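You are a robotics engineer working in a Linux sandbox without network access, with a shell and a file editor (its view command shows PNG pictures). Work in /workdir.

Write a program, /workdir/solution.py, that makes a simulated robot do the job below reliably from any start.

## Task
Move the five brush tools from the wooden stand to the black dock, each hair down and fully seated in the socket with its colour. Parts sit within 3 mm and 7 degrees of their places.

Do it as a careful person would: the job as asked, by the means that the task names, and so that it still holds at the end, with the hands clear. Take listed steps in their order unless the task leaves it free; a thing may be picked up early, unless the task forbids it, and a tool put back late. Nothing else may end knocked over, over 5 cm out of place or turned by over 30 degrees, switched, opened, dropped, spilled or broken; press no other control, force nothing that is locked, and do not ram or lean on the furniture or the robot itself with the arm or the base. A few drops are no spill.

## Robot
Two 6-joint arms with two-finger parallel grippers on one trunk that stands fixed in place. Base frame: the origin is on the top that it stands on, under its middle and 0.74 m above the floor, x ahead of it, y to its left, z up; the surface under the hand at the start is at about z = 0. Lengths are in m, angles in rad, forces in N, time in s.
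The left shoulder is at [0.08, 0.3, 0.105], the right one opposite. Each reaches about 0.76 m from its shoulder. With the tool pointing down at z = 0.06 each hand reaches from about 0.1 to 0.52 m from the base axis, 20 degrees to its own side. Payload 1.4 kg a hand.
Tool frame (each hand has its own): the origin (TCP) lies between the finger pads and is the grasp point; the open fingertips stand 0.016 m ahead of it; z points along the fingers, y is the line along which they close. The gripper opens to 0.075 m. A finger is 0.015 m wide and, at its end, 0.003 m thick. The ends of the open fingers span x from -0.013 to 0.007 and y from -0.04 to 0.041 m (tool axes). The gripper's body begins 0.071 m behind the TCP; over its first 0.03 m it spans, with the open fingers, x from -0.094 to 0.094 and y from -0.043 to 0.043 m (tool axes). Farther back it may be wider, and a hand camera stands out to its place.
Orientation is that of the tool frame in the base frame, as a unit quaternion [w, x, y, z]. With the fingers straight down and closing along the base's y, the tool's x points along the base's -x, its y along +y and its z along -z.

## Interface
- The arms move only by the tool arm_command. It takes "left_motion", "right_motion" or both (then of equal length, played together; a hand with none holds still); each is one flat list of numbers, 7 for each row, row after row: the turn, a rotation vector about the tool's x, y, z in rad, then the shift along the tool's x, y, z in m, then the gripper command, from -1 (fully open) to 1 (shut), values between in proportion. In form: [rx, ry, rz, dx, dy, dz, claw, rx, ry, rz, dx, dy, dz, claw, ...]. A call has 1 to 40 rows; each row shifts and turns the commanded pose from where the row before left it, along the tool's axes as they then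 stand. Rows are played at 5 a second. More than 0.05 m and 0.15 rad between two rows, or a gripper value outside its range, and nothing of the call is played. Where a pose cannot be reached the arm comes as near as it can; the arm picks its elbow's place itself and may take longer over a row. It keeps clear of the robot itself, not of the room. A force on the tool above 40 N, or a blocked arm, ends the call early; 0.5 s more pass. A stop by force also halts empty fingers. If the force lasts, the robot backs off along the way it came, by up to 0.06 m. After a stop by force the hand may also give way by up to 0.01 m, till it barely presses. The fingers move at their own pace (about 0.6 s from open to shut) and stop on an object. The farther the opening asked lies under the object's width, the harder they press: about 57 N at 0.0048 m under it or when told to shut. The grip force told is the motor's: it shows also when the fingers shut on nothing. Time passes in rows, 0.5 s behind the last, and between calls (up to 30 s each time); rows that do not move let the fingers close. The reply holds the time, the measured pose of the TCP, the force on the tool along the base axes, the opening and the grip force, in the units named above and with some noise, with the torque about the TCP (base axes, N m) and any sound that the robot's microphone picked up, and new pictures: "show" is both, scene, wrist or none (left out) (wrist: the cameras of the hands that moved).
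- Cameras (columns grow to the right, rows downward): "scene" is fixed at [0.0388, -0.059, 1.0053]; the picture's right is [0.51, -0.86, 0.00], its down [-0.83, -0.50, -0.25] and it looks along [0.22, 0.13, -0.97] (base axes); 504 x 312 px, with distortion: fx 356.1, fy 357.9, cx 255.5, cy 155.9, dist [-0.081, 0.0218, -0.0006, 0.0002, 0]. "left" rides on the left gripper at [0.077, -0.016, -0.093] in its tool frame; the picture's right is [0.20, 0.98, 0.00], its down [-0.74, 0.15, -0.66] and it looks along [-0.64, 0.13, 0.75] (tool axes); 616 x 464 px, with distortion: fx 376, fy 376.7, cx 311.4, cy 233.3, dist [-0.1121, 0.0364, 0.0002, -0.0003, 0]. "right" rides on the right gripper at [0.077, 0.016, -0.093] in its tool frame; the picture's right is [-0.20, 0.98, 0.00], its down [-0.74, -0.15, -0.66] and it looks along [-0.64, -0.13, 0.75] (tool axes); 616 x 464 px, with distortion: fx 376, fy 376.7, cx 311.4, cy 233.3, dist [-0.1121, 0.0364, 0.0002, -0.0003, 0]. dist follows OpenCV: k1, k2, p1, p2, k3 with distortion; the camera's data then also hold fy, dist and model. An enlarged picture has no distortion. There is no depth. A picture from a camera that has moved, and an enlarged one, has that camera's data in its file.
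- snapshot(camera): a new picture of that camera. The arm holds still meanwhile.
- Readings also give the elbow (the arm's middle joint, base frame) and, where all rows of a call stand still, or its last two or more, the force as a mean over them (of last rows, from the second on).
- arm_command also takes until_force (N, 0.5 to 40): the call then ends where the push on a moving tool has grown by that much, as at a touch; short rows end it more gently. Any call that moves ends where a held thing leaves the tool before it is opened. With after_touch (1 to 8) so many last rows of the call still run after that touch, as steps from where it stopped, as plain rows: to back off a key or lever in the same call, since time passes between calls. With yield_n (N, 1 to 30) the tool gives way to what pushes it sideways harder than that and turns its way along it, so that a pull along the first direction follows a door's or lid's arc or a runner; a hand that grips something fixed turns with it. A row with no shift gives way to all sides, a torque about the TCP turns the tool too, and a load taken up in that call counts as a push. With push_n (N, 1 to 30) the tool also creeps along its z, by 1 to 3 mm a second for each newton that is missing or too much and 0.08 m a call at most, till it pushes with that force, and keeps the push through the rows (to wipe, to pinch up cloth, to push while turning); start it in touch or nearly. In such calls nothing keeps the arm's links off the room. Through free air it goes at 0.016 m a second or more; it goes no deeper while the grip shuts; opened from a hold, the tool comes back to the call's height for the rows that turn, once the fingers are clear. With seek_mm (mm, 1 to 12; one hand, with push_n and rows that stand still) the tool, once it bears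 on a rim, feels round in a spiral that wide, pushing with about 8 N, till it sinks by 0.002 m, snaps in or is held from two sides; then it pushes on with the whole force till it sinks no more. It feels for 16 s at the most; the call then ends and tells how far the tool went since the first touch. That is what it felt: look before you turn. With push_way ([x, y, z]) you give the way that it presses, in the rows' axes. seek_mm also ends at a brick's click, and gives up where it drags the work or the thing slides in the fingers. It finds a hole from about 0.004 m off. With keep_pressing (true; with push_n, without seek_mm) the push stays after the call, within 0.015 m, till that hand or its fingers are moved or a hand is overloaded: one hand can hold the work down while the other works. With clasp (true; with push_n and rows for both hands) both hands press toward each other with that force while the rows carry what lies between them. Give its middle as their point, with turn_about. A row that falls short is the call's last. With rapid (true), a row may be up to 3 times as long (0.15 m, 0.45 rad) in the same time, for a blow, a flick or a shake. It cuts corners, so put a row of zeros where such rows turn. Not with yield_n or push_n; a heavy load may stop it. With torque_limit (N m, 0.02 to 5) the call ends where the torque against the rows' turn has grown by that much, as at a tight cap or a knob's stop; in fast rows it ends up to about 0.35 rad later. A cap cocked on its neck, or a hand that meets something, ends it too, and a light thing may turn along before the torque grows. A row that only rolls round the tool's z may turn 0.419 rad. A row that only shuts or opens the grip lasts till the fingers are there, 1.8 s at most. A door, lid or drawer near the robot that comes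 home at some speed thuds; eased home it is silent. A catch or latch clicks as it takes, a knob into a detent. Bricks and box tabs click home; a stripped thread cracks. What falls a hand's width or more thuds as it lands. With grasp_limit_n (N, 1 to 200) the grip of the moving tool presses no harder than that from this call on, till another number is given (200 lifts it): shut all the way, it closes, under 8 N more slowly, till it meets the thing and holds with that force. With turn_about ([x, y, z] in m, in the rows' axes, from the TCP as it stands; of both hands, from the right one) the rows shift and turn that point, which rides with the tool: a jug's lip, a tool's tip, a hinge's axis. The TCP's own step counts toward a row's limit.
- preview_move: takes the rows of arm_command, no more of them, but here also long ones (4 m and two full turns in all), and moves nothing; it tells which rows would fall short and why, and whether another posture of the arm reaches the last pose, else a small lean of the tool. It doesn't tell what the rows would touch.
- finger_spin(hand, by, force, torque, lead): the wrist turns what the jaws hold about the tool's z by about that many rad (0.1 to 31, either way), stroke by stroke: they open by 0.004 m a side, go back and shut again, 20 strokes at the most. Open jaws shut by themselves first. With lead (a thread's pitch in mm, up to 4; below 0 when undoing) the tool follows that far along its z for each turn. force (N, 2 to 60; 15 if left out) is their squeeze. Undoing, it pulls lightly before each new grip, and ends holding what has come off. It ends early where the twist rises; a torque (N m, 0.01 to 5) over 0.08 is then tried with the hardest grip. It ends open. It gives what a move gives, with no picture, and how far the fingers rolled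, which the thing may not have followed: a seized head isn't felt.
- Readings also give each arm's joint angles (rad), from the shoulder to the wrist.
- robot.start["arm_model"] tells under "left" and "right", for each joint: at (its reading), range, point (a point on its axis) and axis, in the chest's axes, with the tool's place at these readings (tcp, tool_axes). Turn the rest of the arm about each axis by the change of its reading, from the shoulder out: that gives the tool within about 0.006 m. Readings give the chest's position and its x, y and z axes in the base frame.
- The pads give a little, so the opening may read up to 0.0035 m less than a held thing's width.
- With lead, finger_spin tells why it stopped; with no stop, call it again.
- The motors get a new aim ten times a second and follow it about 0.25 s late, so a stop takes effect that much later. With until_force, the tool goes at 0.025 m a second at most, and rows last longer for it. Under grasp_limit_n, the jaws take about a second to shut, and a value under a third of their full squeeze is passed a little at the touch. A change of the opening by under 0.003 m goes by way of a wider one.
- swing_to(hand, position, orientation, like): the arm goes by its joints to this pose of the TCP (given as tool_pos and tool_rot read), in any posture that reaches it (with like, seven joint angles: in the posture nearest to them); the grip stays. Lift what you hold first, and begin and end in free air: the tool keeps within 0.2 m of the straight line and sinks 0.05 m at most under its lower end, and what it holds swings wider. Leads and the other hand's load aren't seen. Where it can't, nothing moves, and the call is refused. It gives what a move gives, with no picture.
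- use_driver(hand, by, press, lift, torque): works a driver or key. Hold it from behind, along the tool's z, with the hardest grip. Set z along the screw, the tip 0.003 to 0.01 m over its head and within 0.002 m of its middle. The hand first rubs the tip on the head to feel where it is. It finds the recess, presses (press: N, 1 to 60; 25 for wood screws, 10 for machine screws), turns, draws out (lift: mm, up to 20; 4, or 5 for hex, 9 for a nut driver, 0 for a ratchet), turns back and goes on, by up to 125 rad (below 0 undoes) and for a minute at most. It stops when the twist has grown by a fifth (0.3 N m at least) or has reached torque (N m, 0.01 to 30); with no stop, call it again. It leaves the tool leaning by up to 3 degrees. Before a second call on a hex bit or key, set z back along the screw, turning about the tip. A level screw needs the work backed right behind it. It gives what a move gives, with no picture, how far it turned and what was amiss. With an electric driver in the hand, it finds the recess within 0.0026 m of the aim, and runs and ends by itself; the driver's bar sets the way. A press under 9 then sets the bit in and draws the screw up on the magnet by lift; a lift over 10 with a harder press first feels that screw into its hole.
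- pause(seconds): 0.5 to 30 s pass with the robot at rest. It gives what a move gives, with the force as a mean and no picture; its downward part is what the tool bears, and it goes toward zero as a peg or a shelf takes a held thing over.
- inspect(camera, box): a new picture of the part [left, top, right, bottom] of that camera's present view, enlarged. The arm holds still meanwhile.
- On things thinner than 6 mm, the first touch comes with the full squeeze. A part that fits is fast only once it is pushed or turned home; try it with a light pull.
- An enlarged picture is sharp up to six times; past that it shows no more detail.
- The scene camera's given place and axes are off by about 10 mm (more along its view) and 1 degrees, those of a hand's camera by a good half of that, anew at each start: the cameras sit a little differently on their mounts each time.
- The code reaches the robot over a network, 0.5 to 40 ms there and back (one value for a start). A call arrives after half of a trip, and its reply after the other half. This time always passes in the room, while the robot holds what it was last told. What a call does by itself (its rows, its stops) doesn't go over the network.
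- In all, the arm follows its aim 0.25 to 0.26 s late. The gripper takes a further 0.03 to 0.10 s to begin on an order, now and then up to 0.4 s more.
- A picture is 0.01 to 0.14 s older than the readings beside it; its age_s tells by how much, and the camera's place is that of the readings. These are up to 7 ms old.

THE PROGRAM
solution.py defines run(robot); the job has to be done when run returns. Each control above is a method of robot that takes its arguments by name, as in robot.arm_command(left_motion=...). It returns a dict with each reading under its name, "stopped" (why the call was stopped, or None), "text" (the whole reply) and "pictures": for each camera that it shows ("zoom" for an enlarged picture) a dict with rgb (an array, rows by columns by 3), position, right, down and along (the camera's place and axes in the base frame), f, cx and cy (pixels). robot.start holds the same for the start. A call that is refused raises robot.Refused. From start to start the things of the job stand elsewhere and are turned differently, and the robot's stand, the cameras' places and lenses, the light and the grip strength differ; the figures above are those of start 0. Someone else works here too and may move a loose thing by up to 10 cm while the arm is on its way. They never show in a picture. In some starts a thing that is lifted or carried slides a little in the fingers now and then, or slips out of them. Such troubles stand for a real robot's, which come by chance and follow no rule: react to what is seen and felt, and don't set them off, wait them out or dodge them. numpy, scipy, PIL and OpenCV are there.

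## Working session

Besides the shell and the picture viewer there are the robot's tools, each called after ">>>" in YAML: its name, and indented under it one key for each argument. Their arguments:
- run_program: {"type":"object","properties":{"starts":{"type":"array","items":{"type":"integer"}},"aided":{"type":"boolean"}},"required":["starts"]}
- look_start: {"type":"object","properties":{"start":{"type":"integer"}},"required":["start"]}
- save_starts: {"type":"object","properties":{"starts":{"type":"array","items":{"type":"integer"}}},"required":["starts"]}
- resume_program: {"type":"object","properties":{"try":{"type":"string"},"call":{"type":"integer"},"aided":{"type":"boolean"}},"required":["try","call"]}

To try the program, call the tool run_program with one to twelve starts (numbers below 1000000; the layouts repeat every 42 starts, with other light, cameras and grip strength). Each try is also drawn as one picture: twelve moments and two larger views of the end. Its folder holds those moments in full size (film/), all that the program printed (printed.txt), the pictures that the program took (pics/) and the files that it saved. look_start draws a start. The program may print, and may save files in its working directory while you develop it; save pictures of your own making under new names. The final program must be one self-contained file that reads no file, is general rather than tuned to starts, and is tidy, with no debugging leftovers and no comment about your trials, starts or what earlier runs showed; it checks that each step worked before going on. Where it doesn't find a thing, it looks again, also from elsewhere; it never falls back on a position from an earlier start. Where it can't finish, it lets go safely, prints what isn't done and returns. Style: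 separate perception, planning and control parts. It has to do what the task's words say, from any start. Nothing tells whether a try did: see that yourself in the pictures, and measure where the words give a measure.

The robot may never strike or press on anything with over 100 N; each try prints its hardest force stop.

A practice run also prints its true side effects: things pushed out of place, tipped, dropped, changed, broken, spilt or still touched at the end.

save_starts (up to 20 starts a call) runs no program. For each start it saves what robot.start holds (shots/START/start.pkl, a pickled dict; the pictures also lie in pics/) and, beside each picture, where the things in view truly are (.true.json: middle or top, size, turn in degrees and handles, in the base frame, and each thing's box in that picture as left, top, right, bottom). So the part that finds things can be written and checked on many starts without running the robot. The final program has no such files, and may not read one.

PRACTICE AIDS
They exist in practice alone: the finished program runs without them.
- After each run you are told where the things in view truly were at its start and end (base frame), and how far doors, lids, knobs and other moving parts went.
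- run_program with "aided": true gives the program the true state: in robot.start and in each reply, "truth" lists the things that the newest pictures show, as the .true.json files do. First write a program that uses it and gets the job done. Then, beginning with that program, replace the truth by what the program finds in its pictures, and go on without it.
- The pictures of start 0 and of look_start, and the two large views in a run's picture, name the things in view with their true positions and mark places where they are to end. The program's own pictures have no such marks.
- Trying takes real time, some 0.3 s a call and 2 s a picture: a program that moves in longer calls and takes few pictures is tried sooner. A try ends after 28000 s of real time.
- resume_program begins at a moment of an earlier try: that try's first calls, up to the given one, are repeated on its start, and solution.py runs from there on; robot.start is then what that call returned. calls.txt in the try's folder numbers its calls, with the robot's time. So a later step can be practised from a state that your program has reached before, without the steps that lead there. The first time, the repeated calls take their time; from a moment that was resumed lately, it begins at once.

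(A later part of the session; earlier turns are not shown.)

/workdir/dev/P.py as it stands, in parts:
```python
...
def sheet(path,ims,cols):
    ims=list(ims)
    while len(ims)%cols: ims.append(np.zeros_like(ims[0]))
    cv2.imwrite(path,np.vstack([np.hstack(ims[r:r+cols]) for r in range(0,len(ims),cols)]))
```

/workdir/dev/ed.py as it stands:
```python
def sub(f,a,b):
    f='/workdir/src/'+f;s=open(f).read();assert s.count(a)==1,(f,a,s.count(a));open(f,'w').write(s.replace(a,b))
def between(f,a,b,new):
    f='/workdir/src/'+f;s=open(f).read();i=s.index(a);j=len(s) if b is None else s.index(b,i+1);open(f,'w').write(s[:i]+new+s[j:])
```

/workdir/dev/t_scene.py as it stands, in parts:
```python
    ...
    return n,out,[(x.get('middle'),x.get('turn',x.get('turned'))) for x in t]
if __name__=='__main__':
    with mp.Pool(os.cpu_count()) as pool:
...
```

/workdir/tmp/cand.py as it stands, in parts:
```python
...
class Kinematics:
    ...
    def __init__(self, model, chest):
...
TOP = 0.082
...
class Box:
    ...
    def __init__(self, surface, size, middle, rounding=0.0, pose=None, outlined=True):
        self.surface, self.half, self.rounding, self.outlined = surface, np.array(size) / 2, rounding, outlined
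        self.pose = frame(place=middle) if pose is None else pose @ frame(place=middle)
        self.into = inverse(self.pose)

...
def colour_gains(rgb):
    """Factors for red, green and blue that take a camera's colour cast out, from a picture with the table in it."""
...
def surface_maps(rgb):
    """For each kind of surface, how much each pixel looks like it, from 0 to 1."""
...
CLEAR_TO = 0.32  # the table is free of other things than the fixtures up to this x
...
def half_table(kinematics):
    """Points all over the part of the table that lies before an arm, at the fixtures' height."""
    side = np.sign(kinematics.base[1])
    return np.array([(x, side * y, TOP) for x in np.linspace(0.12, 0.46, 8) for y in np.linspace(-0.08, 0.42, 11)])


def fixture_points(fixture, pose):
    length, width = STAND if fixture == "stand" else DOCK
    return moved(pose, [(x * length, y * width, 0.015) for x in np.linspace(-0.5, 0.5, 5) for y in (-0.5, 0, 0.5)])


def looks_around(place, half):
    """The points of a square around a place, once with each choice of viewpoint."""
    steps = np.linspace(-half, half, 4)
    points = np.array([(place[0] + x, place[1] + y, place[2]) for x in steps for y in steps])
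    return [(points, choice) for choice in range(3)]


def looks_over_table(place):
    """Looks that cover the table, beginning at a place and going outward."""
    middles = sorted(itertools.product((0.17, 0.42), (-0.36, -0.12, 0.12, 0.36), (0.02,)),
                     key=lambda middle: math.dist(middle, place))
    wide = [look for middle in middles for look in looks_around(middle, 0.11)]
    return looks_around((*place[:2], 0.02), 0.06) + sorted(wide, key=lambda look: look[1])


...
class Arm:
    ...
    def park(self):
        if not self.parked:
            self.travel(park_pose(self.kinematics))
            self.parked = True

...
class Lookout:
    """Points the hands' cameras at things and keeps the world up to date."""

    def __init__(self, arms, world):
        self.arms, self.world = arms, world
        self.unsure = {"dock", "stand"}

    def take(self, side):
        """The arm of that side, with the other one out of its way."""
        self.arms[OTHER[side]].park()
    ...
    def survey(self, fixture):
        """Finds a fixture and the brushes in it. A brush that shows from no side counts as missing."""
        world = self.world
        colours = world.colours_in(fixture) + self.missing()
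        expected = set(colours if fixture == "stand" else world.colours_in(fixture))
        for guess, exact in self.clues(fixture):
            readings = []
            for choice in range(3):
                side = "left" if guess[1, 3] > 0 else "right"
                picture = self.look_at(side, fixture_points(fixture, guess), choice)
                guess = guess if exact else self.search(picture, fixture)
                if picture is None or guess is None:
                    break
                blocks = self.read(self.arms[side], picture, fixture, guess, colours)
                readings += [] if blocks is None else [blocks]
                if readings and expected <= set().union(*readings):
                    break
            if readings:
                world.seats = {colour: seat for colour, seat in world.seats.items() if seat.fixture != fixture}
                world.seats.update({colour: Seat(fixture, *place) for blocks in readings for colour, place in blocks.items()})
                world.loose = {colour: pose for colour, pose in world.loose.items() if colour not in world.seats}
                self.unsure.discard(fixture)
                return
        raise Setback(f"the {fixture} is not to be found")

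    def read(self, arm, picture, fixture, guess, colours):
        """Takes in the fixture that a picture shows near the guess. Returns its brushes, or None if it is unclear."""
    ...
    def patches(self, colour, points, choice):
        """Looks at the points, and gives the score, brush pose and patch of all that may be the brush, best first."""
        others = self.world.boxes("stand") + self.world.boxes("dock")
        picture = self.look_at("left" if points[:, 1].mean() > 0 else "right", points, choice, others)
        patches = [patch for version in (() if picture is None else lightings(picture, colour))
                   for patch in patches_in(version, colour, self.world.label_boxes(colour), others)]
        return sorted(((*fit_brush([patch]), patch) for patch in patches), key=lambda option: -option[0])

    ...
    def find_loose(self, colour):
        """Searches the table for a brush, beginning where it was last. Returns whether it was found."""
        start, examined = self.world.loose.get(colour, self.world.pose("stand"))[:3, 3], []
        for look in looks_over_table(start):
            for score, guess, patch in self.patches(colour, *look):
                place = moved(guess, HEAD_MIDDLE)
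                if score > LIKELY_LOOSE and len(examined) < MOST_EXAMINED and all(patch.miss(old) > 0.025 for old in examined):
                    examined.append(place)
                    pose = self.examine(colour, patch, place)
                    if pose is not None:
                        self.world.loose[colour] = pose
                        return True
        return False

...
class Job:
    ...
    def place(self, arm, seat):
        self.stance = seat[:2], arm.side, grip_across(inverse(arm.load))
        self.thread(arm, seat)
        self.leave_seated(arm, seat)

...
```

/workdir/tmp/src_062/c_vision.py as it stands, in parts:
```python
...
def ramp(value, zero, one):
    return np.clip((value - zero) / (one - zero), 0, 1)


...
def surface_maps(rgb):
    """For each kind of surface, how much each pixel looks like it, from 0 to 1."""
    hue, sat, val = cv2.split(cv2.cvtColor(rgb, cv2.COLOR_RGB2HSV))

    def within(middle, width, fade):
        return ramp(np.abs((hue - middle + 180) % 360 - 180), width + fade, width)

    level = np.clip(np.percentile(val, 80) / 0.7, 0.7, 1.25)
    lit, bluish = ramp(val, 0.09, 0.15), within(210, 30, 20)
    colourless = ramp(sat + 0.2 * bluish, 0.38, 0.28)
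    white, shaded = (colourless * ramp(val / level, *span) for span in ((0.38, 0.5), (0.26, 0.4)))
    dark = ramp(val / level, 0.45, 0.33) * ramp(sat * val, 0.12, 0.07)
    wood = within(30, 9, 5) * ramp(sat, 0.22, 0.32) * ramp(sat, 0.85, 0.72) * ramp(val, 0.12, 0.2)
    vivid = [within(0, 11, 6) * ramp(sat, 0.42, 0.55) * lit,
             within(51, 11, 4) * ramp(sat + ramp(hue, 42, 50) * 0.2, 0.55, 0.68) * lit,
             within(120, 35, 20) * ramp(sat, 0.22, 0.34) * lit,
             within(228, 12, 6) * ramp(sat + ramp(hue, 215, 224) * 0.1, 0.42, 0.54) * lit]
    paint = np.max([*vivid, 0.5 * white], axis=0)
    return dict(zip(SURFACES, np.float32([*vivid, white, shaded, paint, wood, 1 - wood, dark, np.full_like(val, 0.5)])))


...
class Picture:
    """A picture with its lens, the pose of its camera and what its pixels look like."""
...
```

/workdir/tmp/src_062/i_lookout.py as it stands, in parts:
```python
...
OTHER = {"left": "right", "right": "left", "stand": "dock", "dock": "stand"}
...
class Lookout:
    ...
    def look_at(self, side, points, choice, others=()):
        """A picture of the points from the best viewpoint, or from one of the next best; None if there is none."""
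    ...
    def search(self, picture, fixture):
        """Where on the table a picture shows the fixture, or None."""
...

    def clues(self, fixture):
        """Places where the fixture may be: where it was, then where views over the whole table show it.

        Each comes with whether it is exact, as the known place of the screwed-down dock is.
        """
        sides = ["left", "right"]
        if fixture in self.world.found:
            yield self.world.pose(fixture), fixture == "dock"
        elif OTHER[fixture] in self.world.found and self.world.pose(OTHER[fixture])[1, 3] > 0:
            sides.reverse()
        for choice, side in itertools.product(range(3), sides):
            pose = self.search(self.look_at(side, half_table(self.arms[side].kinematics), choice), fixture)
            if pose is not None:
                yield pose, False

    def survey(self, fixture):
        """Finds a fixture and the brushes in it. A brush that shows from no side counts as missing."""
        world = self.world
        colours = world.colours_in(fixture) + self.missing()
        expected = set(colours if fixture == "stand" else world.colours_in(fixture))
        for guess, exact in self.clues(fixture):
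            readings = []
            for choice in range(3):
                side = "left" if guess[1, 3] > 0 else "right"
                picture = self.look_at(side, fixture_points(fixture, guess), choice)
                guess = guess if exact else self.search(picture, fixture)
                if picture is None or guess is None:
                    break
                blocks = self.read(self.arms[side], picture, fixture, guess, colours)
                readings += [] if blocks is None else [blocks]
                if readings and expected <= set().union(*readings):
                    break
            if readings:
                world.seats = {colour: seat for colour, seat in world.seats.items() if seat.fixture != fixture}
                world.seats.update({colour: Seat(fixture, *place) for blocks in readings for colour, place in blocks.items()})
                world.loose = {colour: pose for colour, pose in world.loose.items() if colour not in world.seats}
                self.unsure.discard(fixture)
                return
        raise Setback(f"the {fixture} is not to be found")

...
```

View /workdir/tmp/v.png

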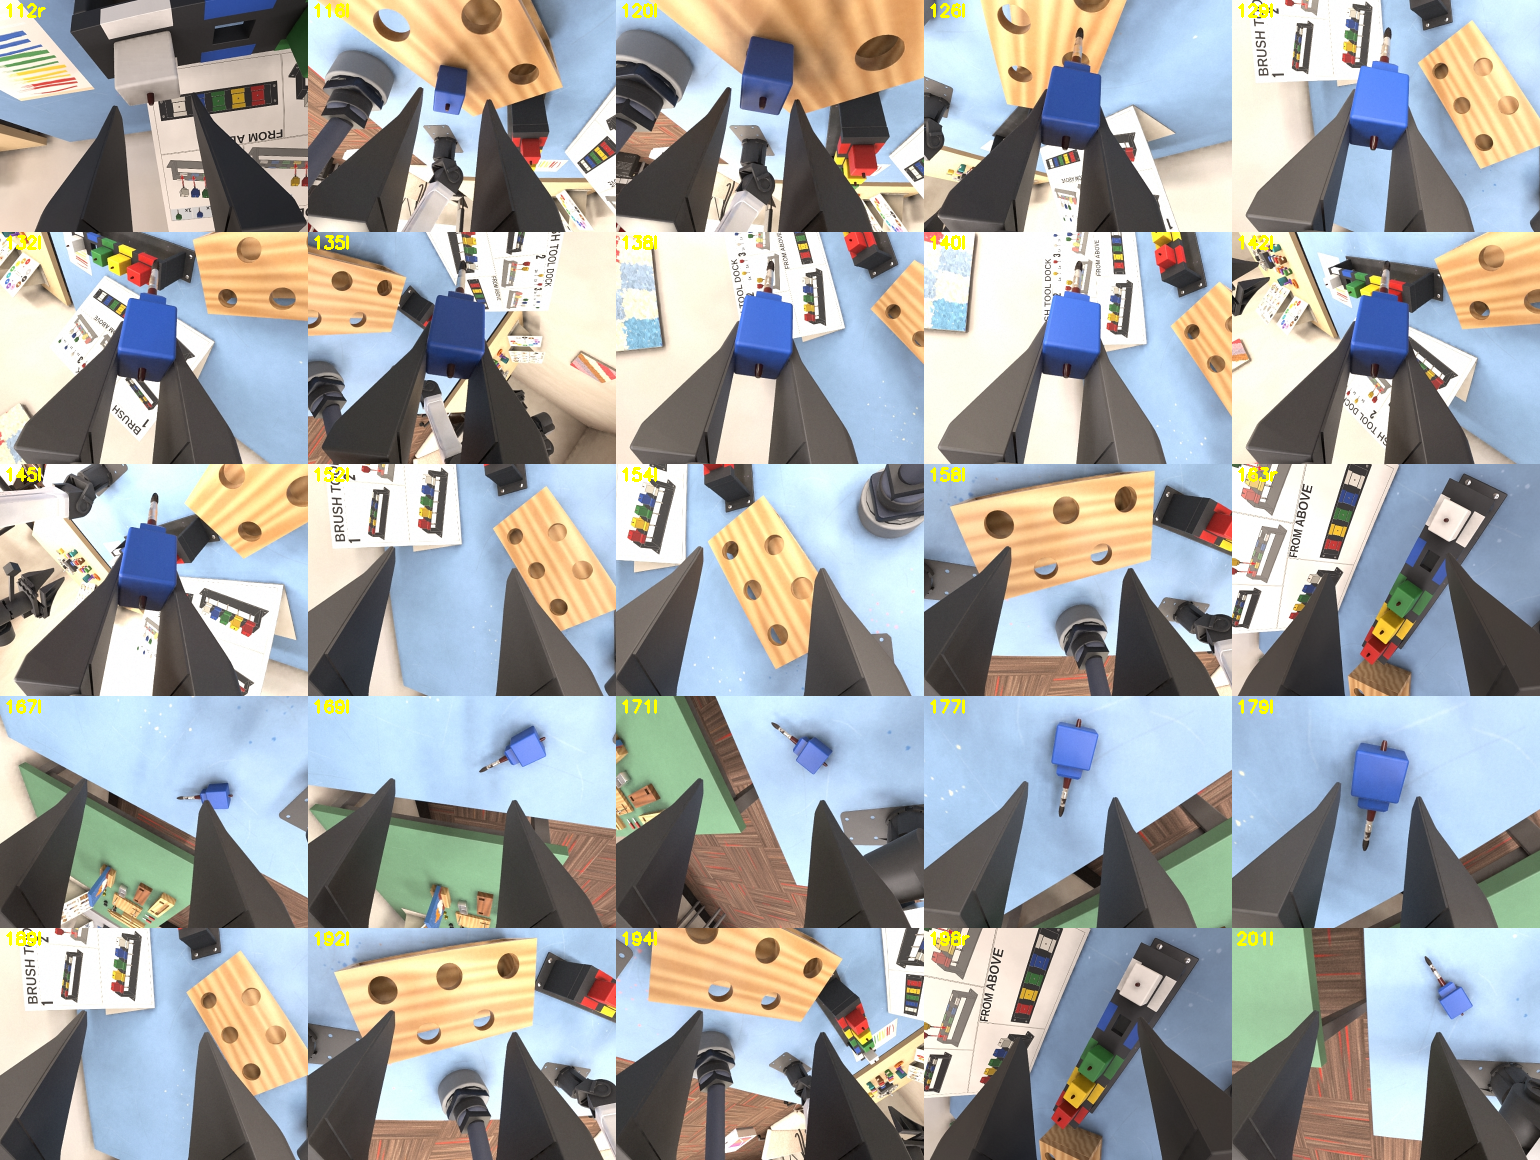

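```bash
cd /workdir/dev; cat > t_wood.py <<'E'
from P import *
R='/workdir/runs/062_start6025/pics/'
def rgb(n): return cv2.imread(R+n+'.png')[:,:,::-1]
g=colour_gains(rgb('000_left'));print(g)
ims=[]
for n in ['004_left','116_left','120_left','126_left','129_left','152_left','158_left','192_left']:
    im=rgb(n);x=cv2.GaussianBlur(np.float32(im*g)/255,(0,0),0.8);m=surface_maps(x)
    ims.append(cv2.resize(np.hstack([im[:,:,::-1],np.uint8(np.dstack([m['white'],m['wood'],m['yellow']])*255)]),None,fx=0.6,fy=0.6,interpolation=cv2.INTER_AREA))
sheet('/workdir/tmp/v.png',ims,2)
im=rgb('158_left');x=cv2.GaussianBlur(np.float32(im*g)/255,(0,0),0.8)
for r in range(60,200,8): print(im[r,300],cv2.cvtColor(x,cv2.COLOR_RGB2HSV)[r,300])
E
python t_wood.py
```

```text
[0.98 1.01 1.02]
[255 233 170] [49.63  0.3   0.98]
[255 255 191] [63.5   0.25  0.98]
[151 105  64] [29.99  0.53  0.61]
[158 118  78] [31.5   0.49  0.6 ]
[139  98  61] [30.37  0.54  0.53]
[124  85  54] [28.62  0.54  0.48]
[122  91  66] [28.26  0.45  0.46]
[255 220 161] [40.36  0.35  0.96]
[253 229 169] [47.8   0.3   0.97]
[255 212 153] [36.97  0.38  0.98]
[248 188 134] [30.26  0.44  0.95]
[255 215 156] [37.82  0.36  0.97]
[255 220 162] [41.51  0.34  0.97]
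[255 199 142] [32.32  0.42  0.97]
[246 185 131] [30.09  0.45  0.94]
[251 191 134] [30.78  0.44  0.96]
[255 218 159] [39.65  0.35  0.98]
[247 186 131] [30.23  0.45  0.94]
```

View /workdir/tmp/v.png

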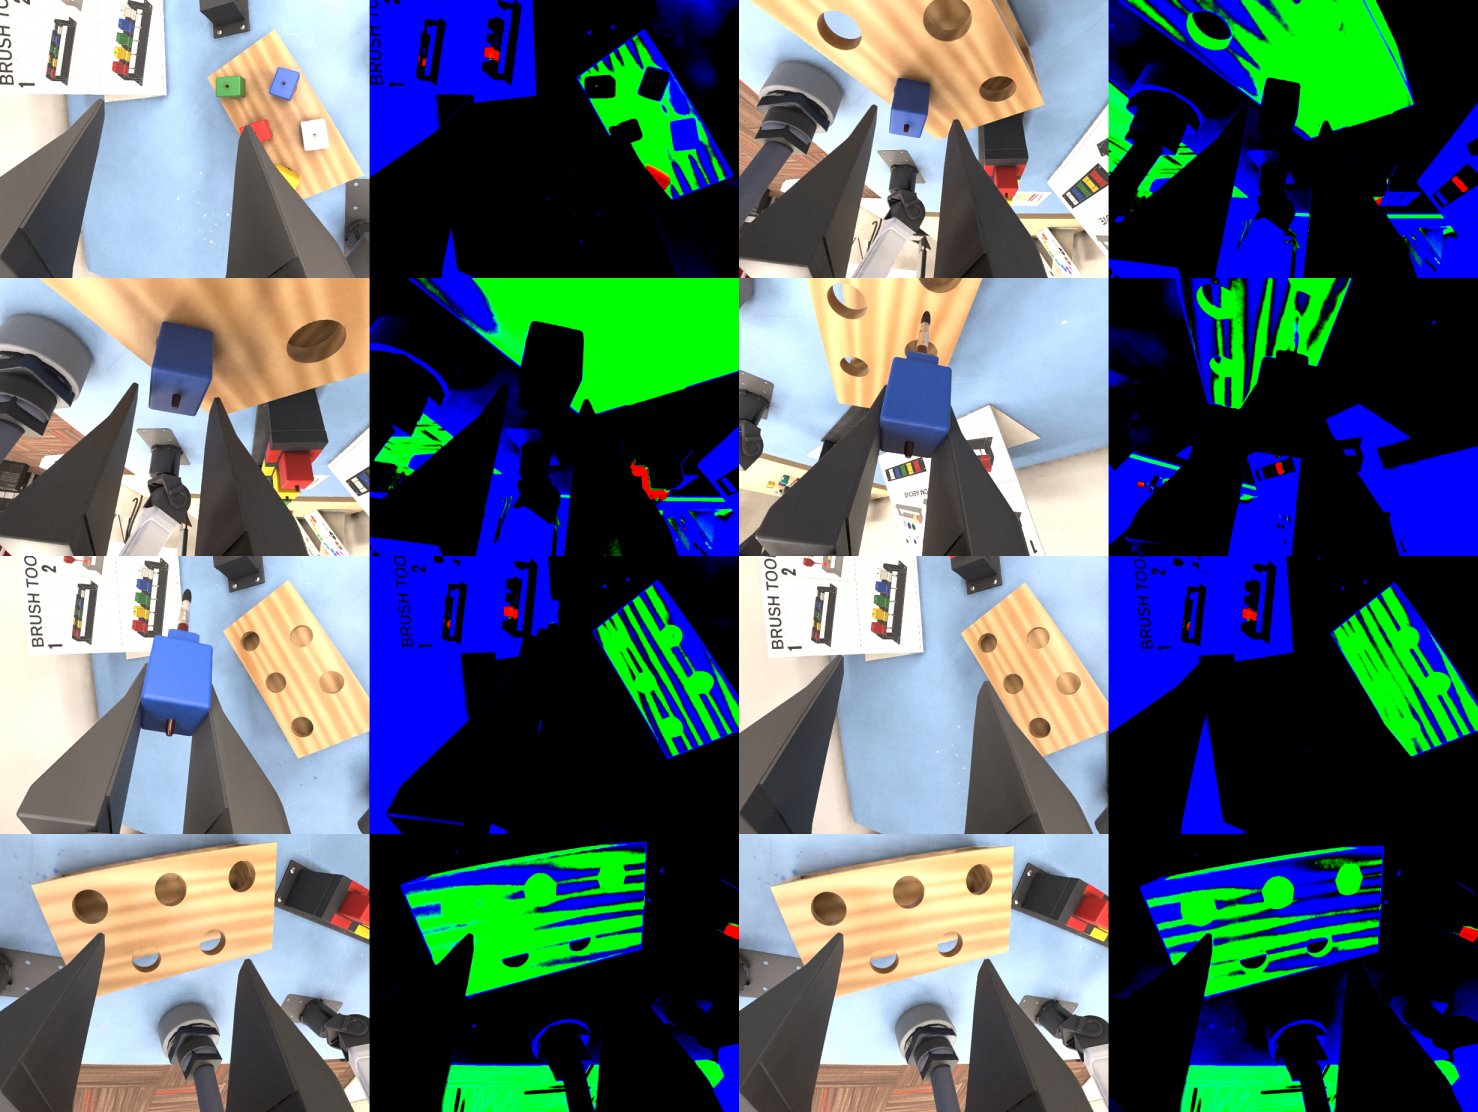

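```bash
cd /workdir/dev && python - <<'E'
from ed import sub,between
sub('c_vision.py','''    colourless = ramp(sat + 0.2 * bluish, 0.38, 0.28)
''','''    glaring_wood = within(50, 20, 6) * ramp(sat, 0.17, 0.23) * ramp(sat, 0.5, 0.42) * ramp(val, 0.84, 0.92)
    colourless = ramp(sat + 0.2 * bluish, 0.38, 0.28) * (1 - glaring_wood)
''')
sub('c_vision.py','''    wood = within(30, 9, 5) * ramp(sat, 0.22, 0.32) * ramp(sat, 0.85, 0.72) * ramp(val, 0.12, 0.2)
''','''    wood = np.maximum(within(30, 9, 5) * ramp(sat, 0.22, 0.32) * ramp(sat, 0.85, 0.72) * ramp(val, 0.12, 0.2), glaring_wood)
''')
E
python t_wood.py >/dev/null; grep -n "fix.pkl\|FIX" dbg.py | head; ls -d ../runs/*/fix.pkl | wc -l; ls ../runs | cut -d_ -f1 | uniq -c | tr '\n' ' '
```

```text
36:def a_fix(r,p,shape,guess,others,*a): log('  fixture %.2f %d'%(r.share,r.count),fmt(offset(guess,r.pose)));p._im=None;overlay(p,shape.placed(r.pose),others);FIX.append((CUR['n'],p.pose,p.hidden.astype(bool),shape,guess,others,tuple(r)))
37:HELD=[];FIX=[]
76:        pickle.dump(REC,open('rec.pkl','wb'));pickle.dump(HELD,open('held.pkl','wb'));pickle.dump([(*x[:2],np.packbits(x[2]),*x[3:]) for x in FIX],open('fix.pkl','wb'));print('real %.0f s'%(time.time()-t0),'setbacks',sum('SETBACK' in l for l in LOG))
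111
      1 002       1 005       1 006       1 007       3 008       1 009       1 010       1 011       1 012       8 013       1 014       8 015       6 016       2 017       1 018       1 019       2 020       1 021       1 022       1 023       6 024       8 025       6 026       1 027      10 028       8 029       1 030       8 031       1 032       1 033       8 034       8 035       4 036      12 037      12 038      12 039      12 040       1 041       1 042       1 043       1 044       1 045       1 046       1 047       1 048       6 049      12 050       1 052       1 053      12 054       6 055      12 056       2 058       1 059       4 060       1 061      12 062 
```

View /workdir/tmp/v.png

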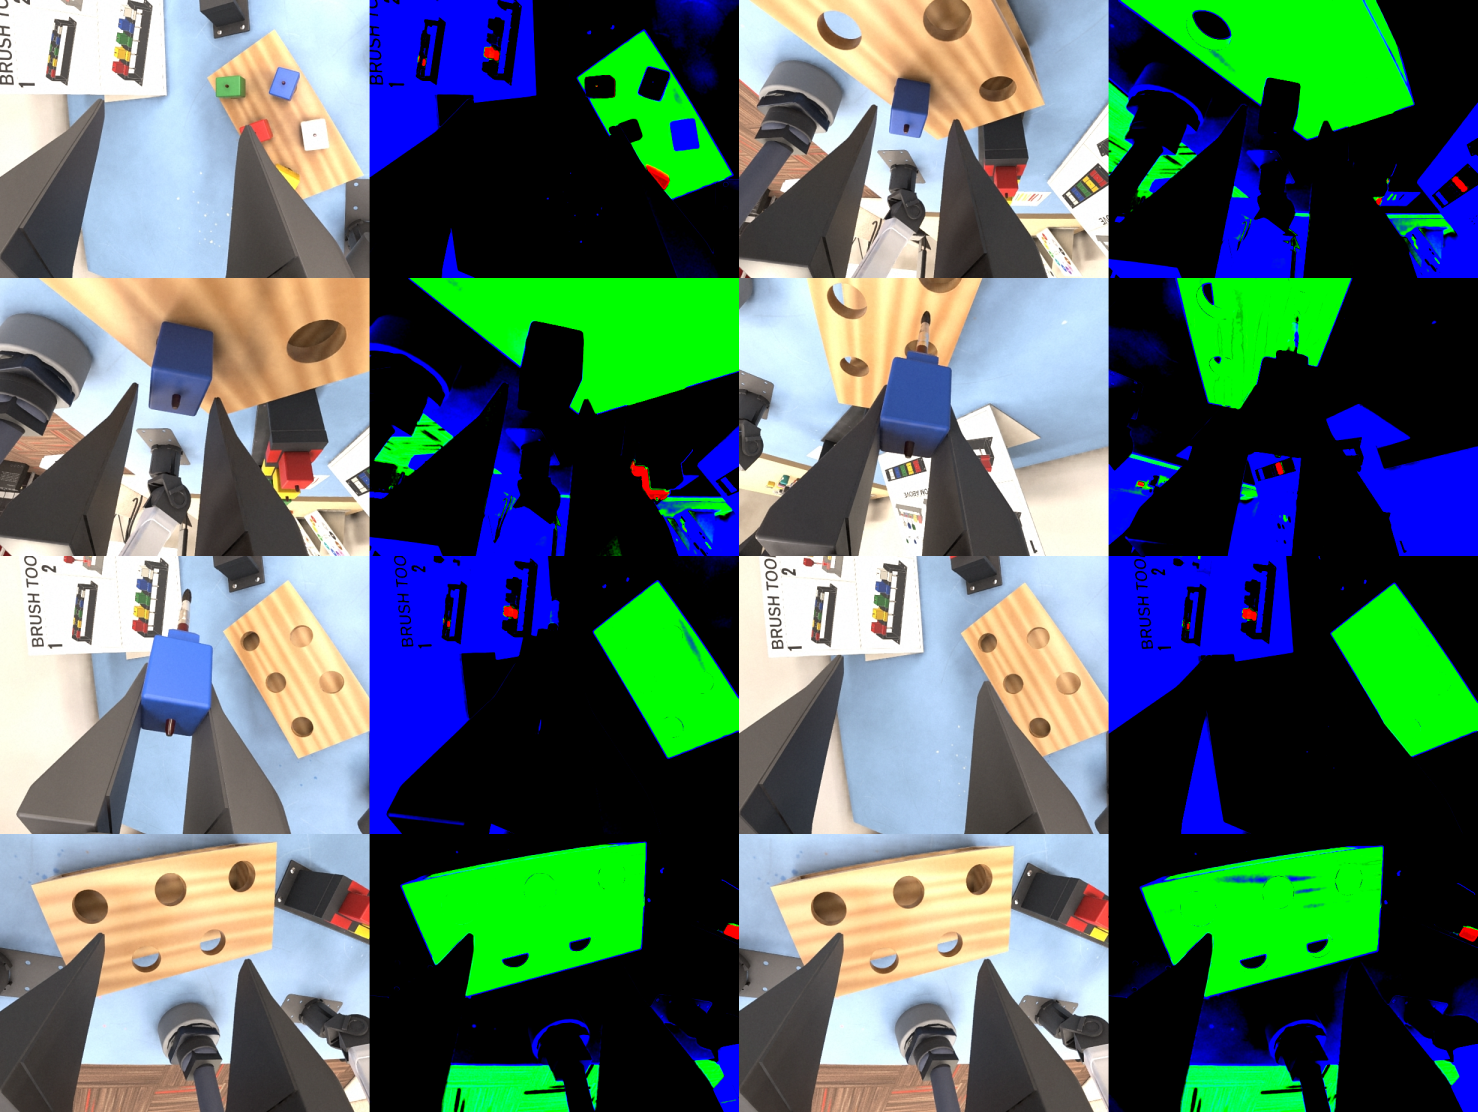

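```bash
cd /workdir/dev; cat > t_glare.py <<'E'
from P import *
import os,multiprocessing as mp
def glare(x):
    hue,sat,val=cv2.split(cv2.cvtColor(x,cv2.COLOR_RGB2HSV))
    return ramp(np.abs((hue-50+180)%360-180),26,20)*ramp(sat,0.17,0.23)*ramp(sat,0.5,0.42)*ramp(val,0.84,0.92),sat,val
def one(d):
    out=[]
    for side in ('left','right'):
        fs=sorted(glob.glob(f'{d}/pics/*_{side}.png'))
        if len(fs)<2 or '000' not in fs[0]: continue
        g=colour_gains(cv2.imread(fs[0])[:,:,::-1])
        for f in fs[1:14]:
            im=cv2.resize(cv2.imread(f),None,fx=0.5,fy=0.5,interpolation=cv2.INTER_AREA)[:,:,::-1]
            out.append((float(glare(np.float32(im*g)/255)[0].mean()),f,g))
    return max(out,key=lambda o:o[0]) if out else None
if __name__=='__main__':
    ds={d.split('start')[1]:d for d in sorted(glob.glob('/workdir/runs/0[2-6]*'))}
    with mp.Pool(2) as p: R=[r for r in p.map(one,list(ds.values())) if r]
    R.sort(key=lambda r:-r[0]);ims=[]
    print(len(R),[round(r[0],3) for r in R[:30]])
    for a,f,g in R[:15]:
        im=cv2.imread(f);x=cv2.GaussianBlur(np.float32(im[:,:,::-1]*g)/255,(0,0),0.8);m=surface_maps(x)
        o=cv2.resize(np.hstack([im,np.uint8(np.dstack([m['white'],m['wood'],np.maximum(m['yellow'],glare(x)[0]*0.6)])*255)]),None,fx=0.42,fy=0.42,interpolation=cv2.INTER_AREA)
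        cv2.putText(o,f.split('start')[1].replace('/pics/',' '),(4,16),0,0.5,(0,0,255),2);ims.append(o)
    sheet('/workdir/tmp/v.png',ims,3)
E
time python t_glare.py
```

```text
133 [0.11, 0.093, 0.09, 0.088, 0.048, 0.047, 0.044, 0.044, 0.044, 0.041, 0.039, 0.039, 0.035, 0.033, 0.033, 0.032, 0.031, 0.03, 0.03, 0.03, 0.029, 0.028, 0.027, 0.027, 0.025, 0.025, 0.025, 0.023, 0.022, 0.022]
real	0m21.229s
user	0m29.739s
sys	0m0.923s
```

View /workdir/tmp/v.png

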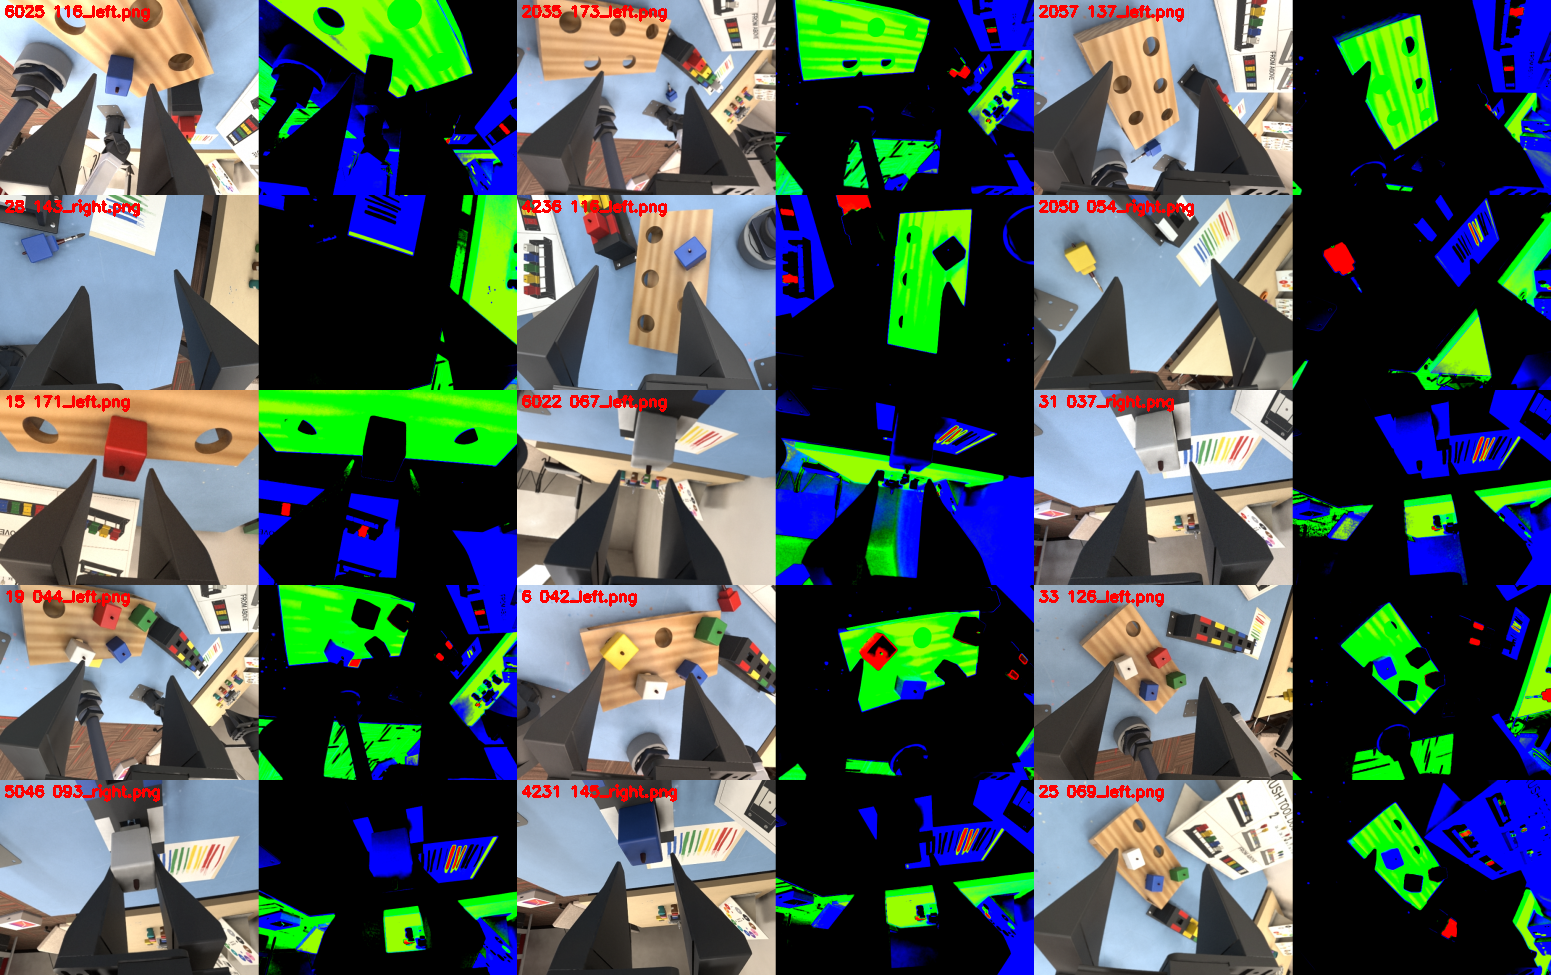

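```bash
cd /workdir/dev; python - <<'E'
from P import *
d=[x for x in sorted(glob.glob('/workdir/runs/0[2-6]*_start6'))][-1]
g=colour_gains(cv2.imread(d+'/pics/000_left.png')[:,:,::-1]);im=cv2.imread(d+'/pics/042_left.png')[:,:,::-1];print(d,g)
h=cv2.cvtColor(cv2.GaussianBlur(np.float32(im*g)/255,(0,0),0.8),cv2.COLOR_RGB2HSV)
for c in range(205,290,8): print(im[165,c],h[165,c])
E
python - <<'E'
from ed import sub,between
sub('c_vision.py','within(51, 11, 4)','within(55, 15, 4)')
between('i_lookout.py','    def clues(self, fixture):','    def survey(','''    def overviews(self, sides):
        """Pictures of the table: of each half, then from the scene camera, then of one part after the other."""
        for side in sides:
            yield self.look_at(side, half_table(self.arms[side].kinematics), 0)
        for arm in self.arms.values():
            arm.park()
        data = self.robot.snapshot(camera="scene")["pictures"]["scene"]
        yield Picture({**data, "rgb": data["rgb"] * colour_gains(data["rgb"])})
        for points, choice in looks_over_table(self.arms[sides[0]].kinematics.base, TOP):
            yield self.look_at(side_of(points), points, choice)

    def clues(self, fixture):
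        """Places where the fixture may be: where it was, then where views over the whole table show it.

        Each comes with whether it is exact, as the known place of the screwed-down dock is.
        """
        sides = ["left", "right"]
        if fixture in self.world.found:
            yield self.world.pose(fixture), fixture == "dock"
        elif OTHER[fixture] in self.world.found and self.world.pose(OTHER[fixture])[1, 3] > 0:
            sides.reverse()
        for picture in self.overviews(sides):
            pose = self.search(picture, fixture)
            if pose is not None:
                yield pose, False

''')
E
grep -n "looks_over_table\|looks_around\|Lookout(" ../src/*.py *.py | grep -v "^t"; sed -n 1,75p dbg.py | cut -c1-220
```

```text
/workdir/runs/034_start6 [0.95 1.02 1.04]
[188 145  42] [46.25  0.74  0.72]
[255 238  96] [58.77  0.6   0.95]
[255 242 104] [61.82  0.56  0.96]
[251 245 105] [64.06  0.56  0.98]
[255 245 108] [63.52  0.55  0.98]
[255 223 101] [53.33  0.58  0.92]
[114  64  35] [29.29  0.66  0.47]
[255 242 105] [61.69  0.56  0.96]
[255 251 110] [65.56  0.55  1.  ]
[255 246 100] [62.68  0.58  0.97]
[223 174 124] [34.31  0.4   0.83]
../src/g_paths.py:129:def looks_around(place, half):
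../src/g_paths.py:136:def looks_over_table(place):
../src/g_paths.py:140:    wide = [look for middle in middles for look in looks_around(middle, 0.11)]
../src/g_paths.py:141:    return looks_around((*place[:2], 0.02), 0.06) + sorted(wide, key=lambda look: look[1])
../src/i_lookout.py:105:        for points, choice in looks_over_table(self.arms[sides[0]].kinematics.base, TOP):
../src/i_lookout.py:177:        for look in looks_around(place, 0.04):
../src/i_lookout.py:188:        for look in looks_over_table(start):
../src/j_job.py:15:        self.lookout = Lookout(self.arms, self.world)
exp_drop.py:19:            oth=w.boxes('stand')+w.boxes('dock');looks=looks_over_table(tip)[:9];seen=None
exp_drop.py:25:                if tr and seen is None: seen=tr[0];looks=looks_around(np.array(seen['centre'])+rng.normal(size=3)*(0.015,0.015,0.005),0.04)
waytest.py:43:        if len(sys.argv)>3: look(*looks_around((*rng.normal((0.28,-0.05),(0.11,0.17)),0.02),0.04)[rng.integers(3)],'look')
"""Dev wrapper: runs src with logging to dbg.txt, overlays and a record of all replies."""
import P,traceback,functools,os
from P import *
LOG=[];REC=[];CUR={'n':0,'t':0,'pic':None}
def log(*a): LOG.append('[%d %.0f] '%(CUR['n'],CUR['t'])+' '.join(map(str,a)))
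class Proxy:
    def __init__(s,r):
        s.r=r;s.start=dict(r.start);s.Refused=r.Refused;s.start['pictures']=dict(s.start.get('pictures',{}))
        for a in('left','right'):
            if a not in s.start['pictures']: s.start['pictures'][a]=r.snapshot(camera=a)['pictures'][a]
        REC.append(('start',{},s.start))
    def __getattr__(s,n):
        def f(**k):
            rep=getattr(s.r,n)(**k);CUR['n']+=1;CUR['t']=rep.get('t',CUR['t']);REC.append((n,k,rep))
            if rep.get('stopped'): log('STOPPED',rep['stopped'])
            snd=[l for l in rep.get('text','').split('\n') if 'sound' in l.lower() or 'hear' in l.lower()]
            if snd: log('SOUND',snd)
            return rep
        return f
def wrap(owner,name,after=None,before=None):
    if not hasattr(owner,name): return
    f=getattr(owner,name)
    def g(*a,**k):
        if before: before(*a,**k)
        try: r=f(*a,**k)
        except P.Setback as e:
            if not hasattr(e,'logged'): e.logged=1;log('SETBACK in',name,':',e)
            raise
        if after: after(r,*a,**k)
        return r
    setattr(owner,name,g)
def overlay(p,shape,others):
    if not SAVE: return
    p._im=draw(p,[shape],others,1.0,im=getattr(p,'_im',None));cv2.imwrite('o%03d.jpg'%CUR['n'],p._im)
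SAVE=True
def a_fix(r,p,shape,guess,others,*a): log('  fixture %.2f %d'%(r.share,r.count),fmt(offset(guess,r.pose)));p._im=None;overlay(p,shape.placed(r.pose),others);FIX.append((CUR['n'],p.pose,p.hidden.astype(bool),shape,guess,o
HELD=[];FIX=[]
def a_held(r,p,c,tool,guess,others):
    tr=[(x['centre'],x['tilt']) for x in REC[-1][2].get('truth',[]) if x['name'].startswith(c)]
    log('  held',fmt(offset(tool,r@inverse(guess)@tool)),'lean %.1f'%np.degrees(lean_of(r)),tr)
    HELD.append((CUR['n'],c,inverse(tool)@p.pose,tool,inverse(tool)@guess,CUR.get('G')))
wrap(P.Job,'grasp',after=lambda r,job,arm,*a:CUR.update(G=arm.load))
def a_block(r,p,c,guess,others,*a):
    if not CUR.get('quiet'): log('  block',c,'%.2f %d'%(r.share,r.count),fmt(offset(guess,r.pose)))
def b_rb(*a): CUR['quiet']=1
def a_rb(r,*a): CUR['quiet']=0;log('  blocks',{c:(int(i),round(np.degrees(f)%180)) for c,(i,f) in r.items()})
def a_play(r,arm,cmds,**k): log('    play',arm.side[0],len(cmds),'z %.4f'%arm.pose[2,3],'lag',fmt(np.r_[offset(arm.command,arm.read_pose)[:3],arm.read_pose[:3,3]-arm.command[:3,3]]),arm.reading('wrist_force'),arm.opening
def a_settle(r,arm,pose,point=(0,0,0),*a,**k): log('  settled',np.round((moved(arm.pose,point)-moved(pose,point))*1e3,1),'%.1f'%np.degrees(gap(arm.pose,pose)[1]))
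wrap(P,'locate_fixture',a_fix);wrap(P,'locate_held',a_held);wrap(P,'locate_block',a_block);wrap(P,'read_blocks',a_rb,b_rb)
wrap(P,'locate_mount',lambda r,d,m,o:log('  mount %.2f'%r.share,fmt(offset(m,r.pose))))
wrap(P,'search_table',lambda r,*a:log('  table %.2f'%r[0],np.round(r[1][:2,3],3).tolist(),'%.0f'%np.degrees(yaw_of(r[1]))))
wrap(P,'read_labels',lambda r,*a:log('  labels',r))
wrap(P.Planner,'next_move',lambda m,*a:log('MOVE',m and (m.colour,m.side,grip_across(m.grip),round(np.degrees(math.acos(-m.grip[2,2]))),m.target.fixture,int(m.target.index))))
wrap(P.Planner,'refuge',lambda m,*a:a[-1]<0 and log('REFUGE',m))
def pz(b): return b is not None and (np.round(b[:3,3],3).tolist(),'axis',np.round(b[:3,2],2).tolist(),'xz %.2f'%b[2,0])
def tr_of(c): return [(x['centre'],x['tilt'],x['yaw']) for x in REC[-1][2].get('truth',[]) if x['name'].startswith(c)]
def a_spot(r,ps):
    if r[0]>0.9 or len(ps)>1: log('  spot',len(ps),'%.2f'%r[0],pz(r[1]))
    if len(ps)>1: p=ps[-1].picture;p._im=None;overlay(p,head_shape(CUR.get('c','red')).placed(r[1]),ps[0].others)
wrap(P,'patches_in',lambda r,p,c,*a:CUR.update(c=c));wrap(P,'fit_brush',a_spot);wrap(P.Lookout,'find_loose',lambda r,L,c:log('FOUND',r,r and pz(L.world.loose[c]),tr_of(c)));wrap(P,'locate_loose',lambda r,p,c,*a:log('  lo
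wrap(P.Rescue,'choices',lambda r,R,b,e:(CUR.update(R=R),r or log('TAKE None')));wrap(P.Job,'gather',before=lambda J,arm,c,h,w:log('TAKE',arm.side,(h.kind,round(np.degrees(tilt_of(h.grip))),'w %.3f cost %.2f'%(h.width,CUR
wrap(P.Rescue,'clearing',lambda r,*a:log('CLEARING',pz(r)));wrap(P.Rescue,'way_out',lambda r,*a:log('  way out',np.round(r,3).tolist()))
wrap(P.Arm,'play',a_play);wrap(P.Arm,'settle',a_settle)
for n in('travel','head_for','aim','follow','take_hold'): wrap(P.Arm,n)
for C in(P.Job,P.Lookout):
  for n in dir(C):
    if n[0]!='_' and n not in('patches','take','take_in','over','missing','obstacles','search','clues','step','read','work','planner') and callable(getattr(C,n)): wrap(C,n,before=functools.partial(lambda n,*a,**k:log(n.u
def run(robot):
    t0=time.time()
    try: P.run(Proxy(robot))
    except BaseException: log(traceback.format_exc());print(traceback.format_exc()[-110:])
    finally:
        open('dbg.txt','w').write('\n'.join(LOG)+'\n')
        for n,k,r in REC:
            for p in r.get('pictures',{}).values(): p['rgb']=np.asarray(p['rgb'],np.uint8)
```

```bash
cd /workdir/dev; python - <<'E'
from ed import sub,between
between('g_paths.py','def looks_over_table(place):',None,'''def looks_over_table(place):
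    """Looks that cover the table at the height of a place, beginning there and going outward."""
    middles = sorted(itertools.product((0.17, 0.42), (-0.36, -0.12, 0.12, 0.36), place[2:]),
                     key=lambda middle: math.dist(middle, place))
    wide = [look for middle in middles for look in looks_around(middle, 0.11)]
    return looks_around(place, 0.06) + sorted(wide, key=lambda look: look[1])


def side_of(points):
    return "left" if points[:, 1].mean() > 0 else "right"
''')
sub('i_lookout.py','looks_over_table(self.arms[sides[0]].kinematics.base, TOP)','looks_over_table((CLEAR_TO, 0, TOP))')
sub('i_lookout.py','''    def __init__(self, arms, world):
        self.arms, self.world = arms, world
''','''    def __init__(self, robot, arms, world):
        self.robot, self.arms, self.world = robot, arms, world
''')
sub('j_job.py','Lookout(self.arms, self.world)','Lookout(robot, self.arms, self.world)')
sub('i_lookout.py','''                side = "left" if guess[1, 3] > 0 else "right"
                picture = self.look_at(side, fixture_points(fixture, guess), choice)
''','''                points = fixture_points(fixture, guess)
                picture = self.look_at(side_of(points), points, choice)
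''')
sub('i_lookout.py','self.read(self.arms[side], picture, fixture, guess, colours)','self.read(self.arms[side_of(points)], picture, fixture, guess, colours)')
sub('i_lookout.py','self.look_at("left" if points[:, 1].mean() > 0 else "right", points, choice, others)','self.look_at(side_of(points), points, choice, others)')
sub('i_lookout.py','''        start, examined = self.world.loose.get(colour, self.world.pose("stand"))[:3, 3], []
        for look in looks_over_table(start):
''','''        (x, y), examined = self.world.loose.get(colour, self.world.pose("stand"))[:2, 3], []
        for look in looks_over_table((x, y, 0.02)):
''')
sub('i_lookout.py','"""Points the hands\' cameras at things','"""Points the cameras at things')
E
sed -n 85,145p ../src/i_lookout.py; cat ../src/0_head.py; python build.py /workdir/tmp/cand.py && python /tmp/unused.py; cat solution_dev.py
```

```text
    def search(self, picture, fixture):
        """Where on the table a picture shows the fixture, or None."""
        if picture is None:
            return None
        if fixture in self.world.found:
            yaws = yaw_of(self.world.pose(fixture)) + np.radians(np.arange(-80, 80, 2))
        else:
            yaws = np.radians(np.arange(-180, 180 if fixture == "stand" else 0, 2))
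        score, pose = search_table(picture, self.world.shape(fixture), yaws)
        return pose if score > LEAST_SCORE else None

    def overviews(self, sides):
        """Pictures of the table: of each half, then from the scene camera, then of one part after the other."""
        for side in sides:
            yield self.look_at(side, half_table(self.arms[side].kinematics), 0)
        for arm in self.arms.values():
            arm.park()
        data = self.robot.snapshot(camera="scene")["pictures"]["scene"]
        yield Picture({**data, "rgb": data["rgb"] * colour_gains(data["rgb"])})
        for points, choice in looks_over_table((CLEAR_TO, 0, TOP)):
            yield self.look_at(side_of(points), points, choice)

    def clues(self, fixture):
        """Places where the fixture may be: where it was, then where views over the whole table show it.

        Each comes with whether it is exact, as the known place of the screwed-down dock is.
        """
        sides = ["left", "right"]
        if fixture in self.world.found:
            yield self.world.pose(fixture), fixture == "dock"
        elif OTHER[fixture] in self.world.found and self.world.pose(OTHER[fixture])[1, 3] > 0:
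            sides.reverse()
        for picture in self.overviews(sides):
            pose = self.search(picture, fixture)
            if pose is not None:
                yield pose, False

    def survey(self, fixture):
        """Finds a fixture and the brushes in it. A brush that shows from no side counts as missing."""
        world = self.world
        colours = world.colours_in(fixture) + self.missing()
        expected = set(colours if fixture == "stand" else world.colours_in(fixture))
        for guess, exact in self.clues(fixture):
            readings = []
            for choice in range(3):
                points = fixture_points(fixture, guess)
                picture = self.look_at(side_of(points), points, choice)
                guess = guess if exact else self.search(picture, fixture)
                if picture is None or guess is None:
                    break
                blocks = self.read(self.arms[side_of(points)], picture, fixture, guess, colours)
                readings += [] if blocks is None else [blocks]
                if readings and expected <= set().union(*readings):
                    break
            if readings:
                world.seats = {colour: seat for colour, seat in world.seats.items() if seat.fixture != fixture}
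                world.seats.update({colour: Seat(fixture, *place) for blocks in readings for colour, place in blocks.items()})
                world.loose = {colour: pose for colour, pose in world.loose.items() if colour not in world.seats}
                self.unsure.discard(fixture)
                return
"""Moves the five brush tools from the wooden stand into the dock's sockets of their colours."""

import contextlib
import copy
import functools
import itertools
import math
from collections import namedtuple

import cv2
import numpy as np
from scipy.optimize import linear_sum_assignment
from scipy.spatial.transform import Rotation

unused ['__add__', 'run', '_']
2192 lines; over 120: 34 max 133
[(2155, '        print(f"Trying again: {setback}")'), (2175, '        print(f"Not seated in the dock: {\', \'.join(left)}" if left else "All five brushes are seated in their sockets.")')]
import sys
sys.path.insert(0,'/workdir/dev')
from dbg import run
```

```bash
cd /workdir && cp dev/solution_dev.py solution.py
```

```text
(no output)
```

>>> run_program:
  starts: [6021,6025]
  aided: true

```text
start 6021: the program ran to its end; ended at 303 s after 159 calls; force stops 0; side effects: none; picture: runs/063_start6021/film.png
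truly, at the start (base frame, m): yellow brush tool middle [0.236, 0.264, 0.071], turned -51.0 degrees; blue brush tool middle [0.18, 0.148, 0.071], turned -136.0 degrees; red brush tool middle [0.241, 0.189, 0.071], turned -6.0 degrees; white brush tool middle [0.175, 0.223, 0.071], turned -106.0 degrees; green brush tool middle [0.246, 0.115, 0.071], turned -26.0 degrees; drying stand middle [0.209, 0.187, 0.041], turned -86.0 degrees; leaflet middle [0.599, 0.021, 0.133], turned -95.0 degrees
truly, at the end (base frame, m): yellow brush tool middle [0.275, -0.082, 0.071], turned -90.0 degrees; blue brush tool middle [0.275, -0.198, 0.071], turned -91.0 degrees; red brush tool middle [0.275, -0.024, 0.071], turned -90.0 degrees; white brush tool middle [0.275, -0.256, 0.071], turned -90.0 degrees; green brush tool middle [0.275, -0.14, 0.071], turned -90.0 degrees; drying stand middle [0.209, 0.187, 0.041], turned -86.0 degrees
All five brushes are seated in their sockets.
real 319 s setbacks 0

start 6025: the program ran to its end; ended at 307 s after 193 calls; force stops 0; side effects: none; picture: runs/063_start6025/film.png
truly, at the start (base frame, m): yellow brush tool middle [0.187, 0.181, 0.071], turned -28.0 degrees; blue brush tool middle [0.181, 0.052, 0.071], turned -113.0 degrees; red brush tool middle [0.221, 0.114, 0.071], turned 17.0 degrees; white brush tool middle [0.147, 0.119, 0.071], turned -83.0 degrees; green brush tool middle [0.255, 0.047, 0.071], turned -3.0 degrees; leaflet middle [0.515, -0.18, 0.133], turned -92.0 degrees; drying stand middle [0.193, 0.1, 0.041], turned -63.0 degrees
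truly, at the end (base frame, m): yellow brush tool middle [0.275, -0.182, 0.071], turned -90.0 degrees; blue brush tool middle [0.275, -0.298, 0.071], turned -90.0 degrees; red brush tool middle [0.275, -0.124, 0.071], turned 92.0 degrees; white brush tool middle [0.275, -0.356, 0.071], turned -90.0 degrees; green brush tool middle [0.275, -0.24, 0.071], turned -90.0 degrees; drying stand middle [0.192, 0.099, 0.041], turned -63.0 degrees; leaflet middle [0.515, -0.18, 0.133], turned -92.0 degrees
Trying again: the red brush has slid far in the fingers
Trying again: something is in the hand's way
Trying again: something is in the hand's way
Trying again: the red brush has slid far in the fingers
All five brushes are seated in their sockets.
real 359 s setbacks 4
```

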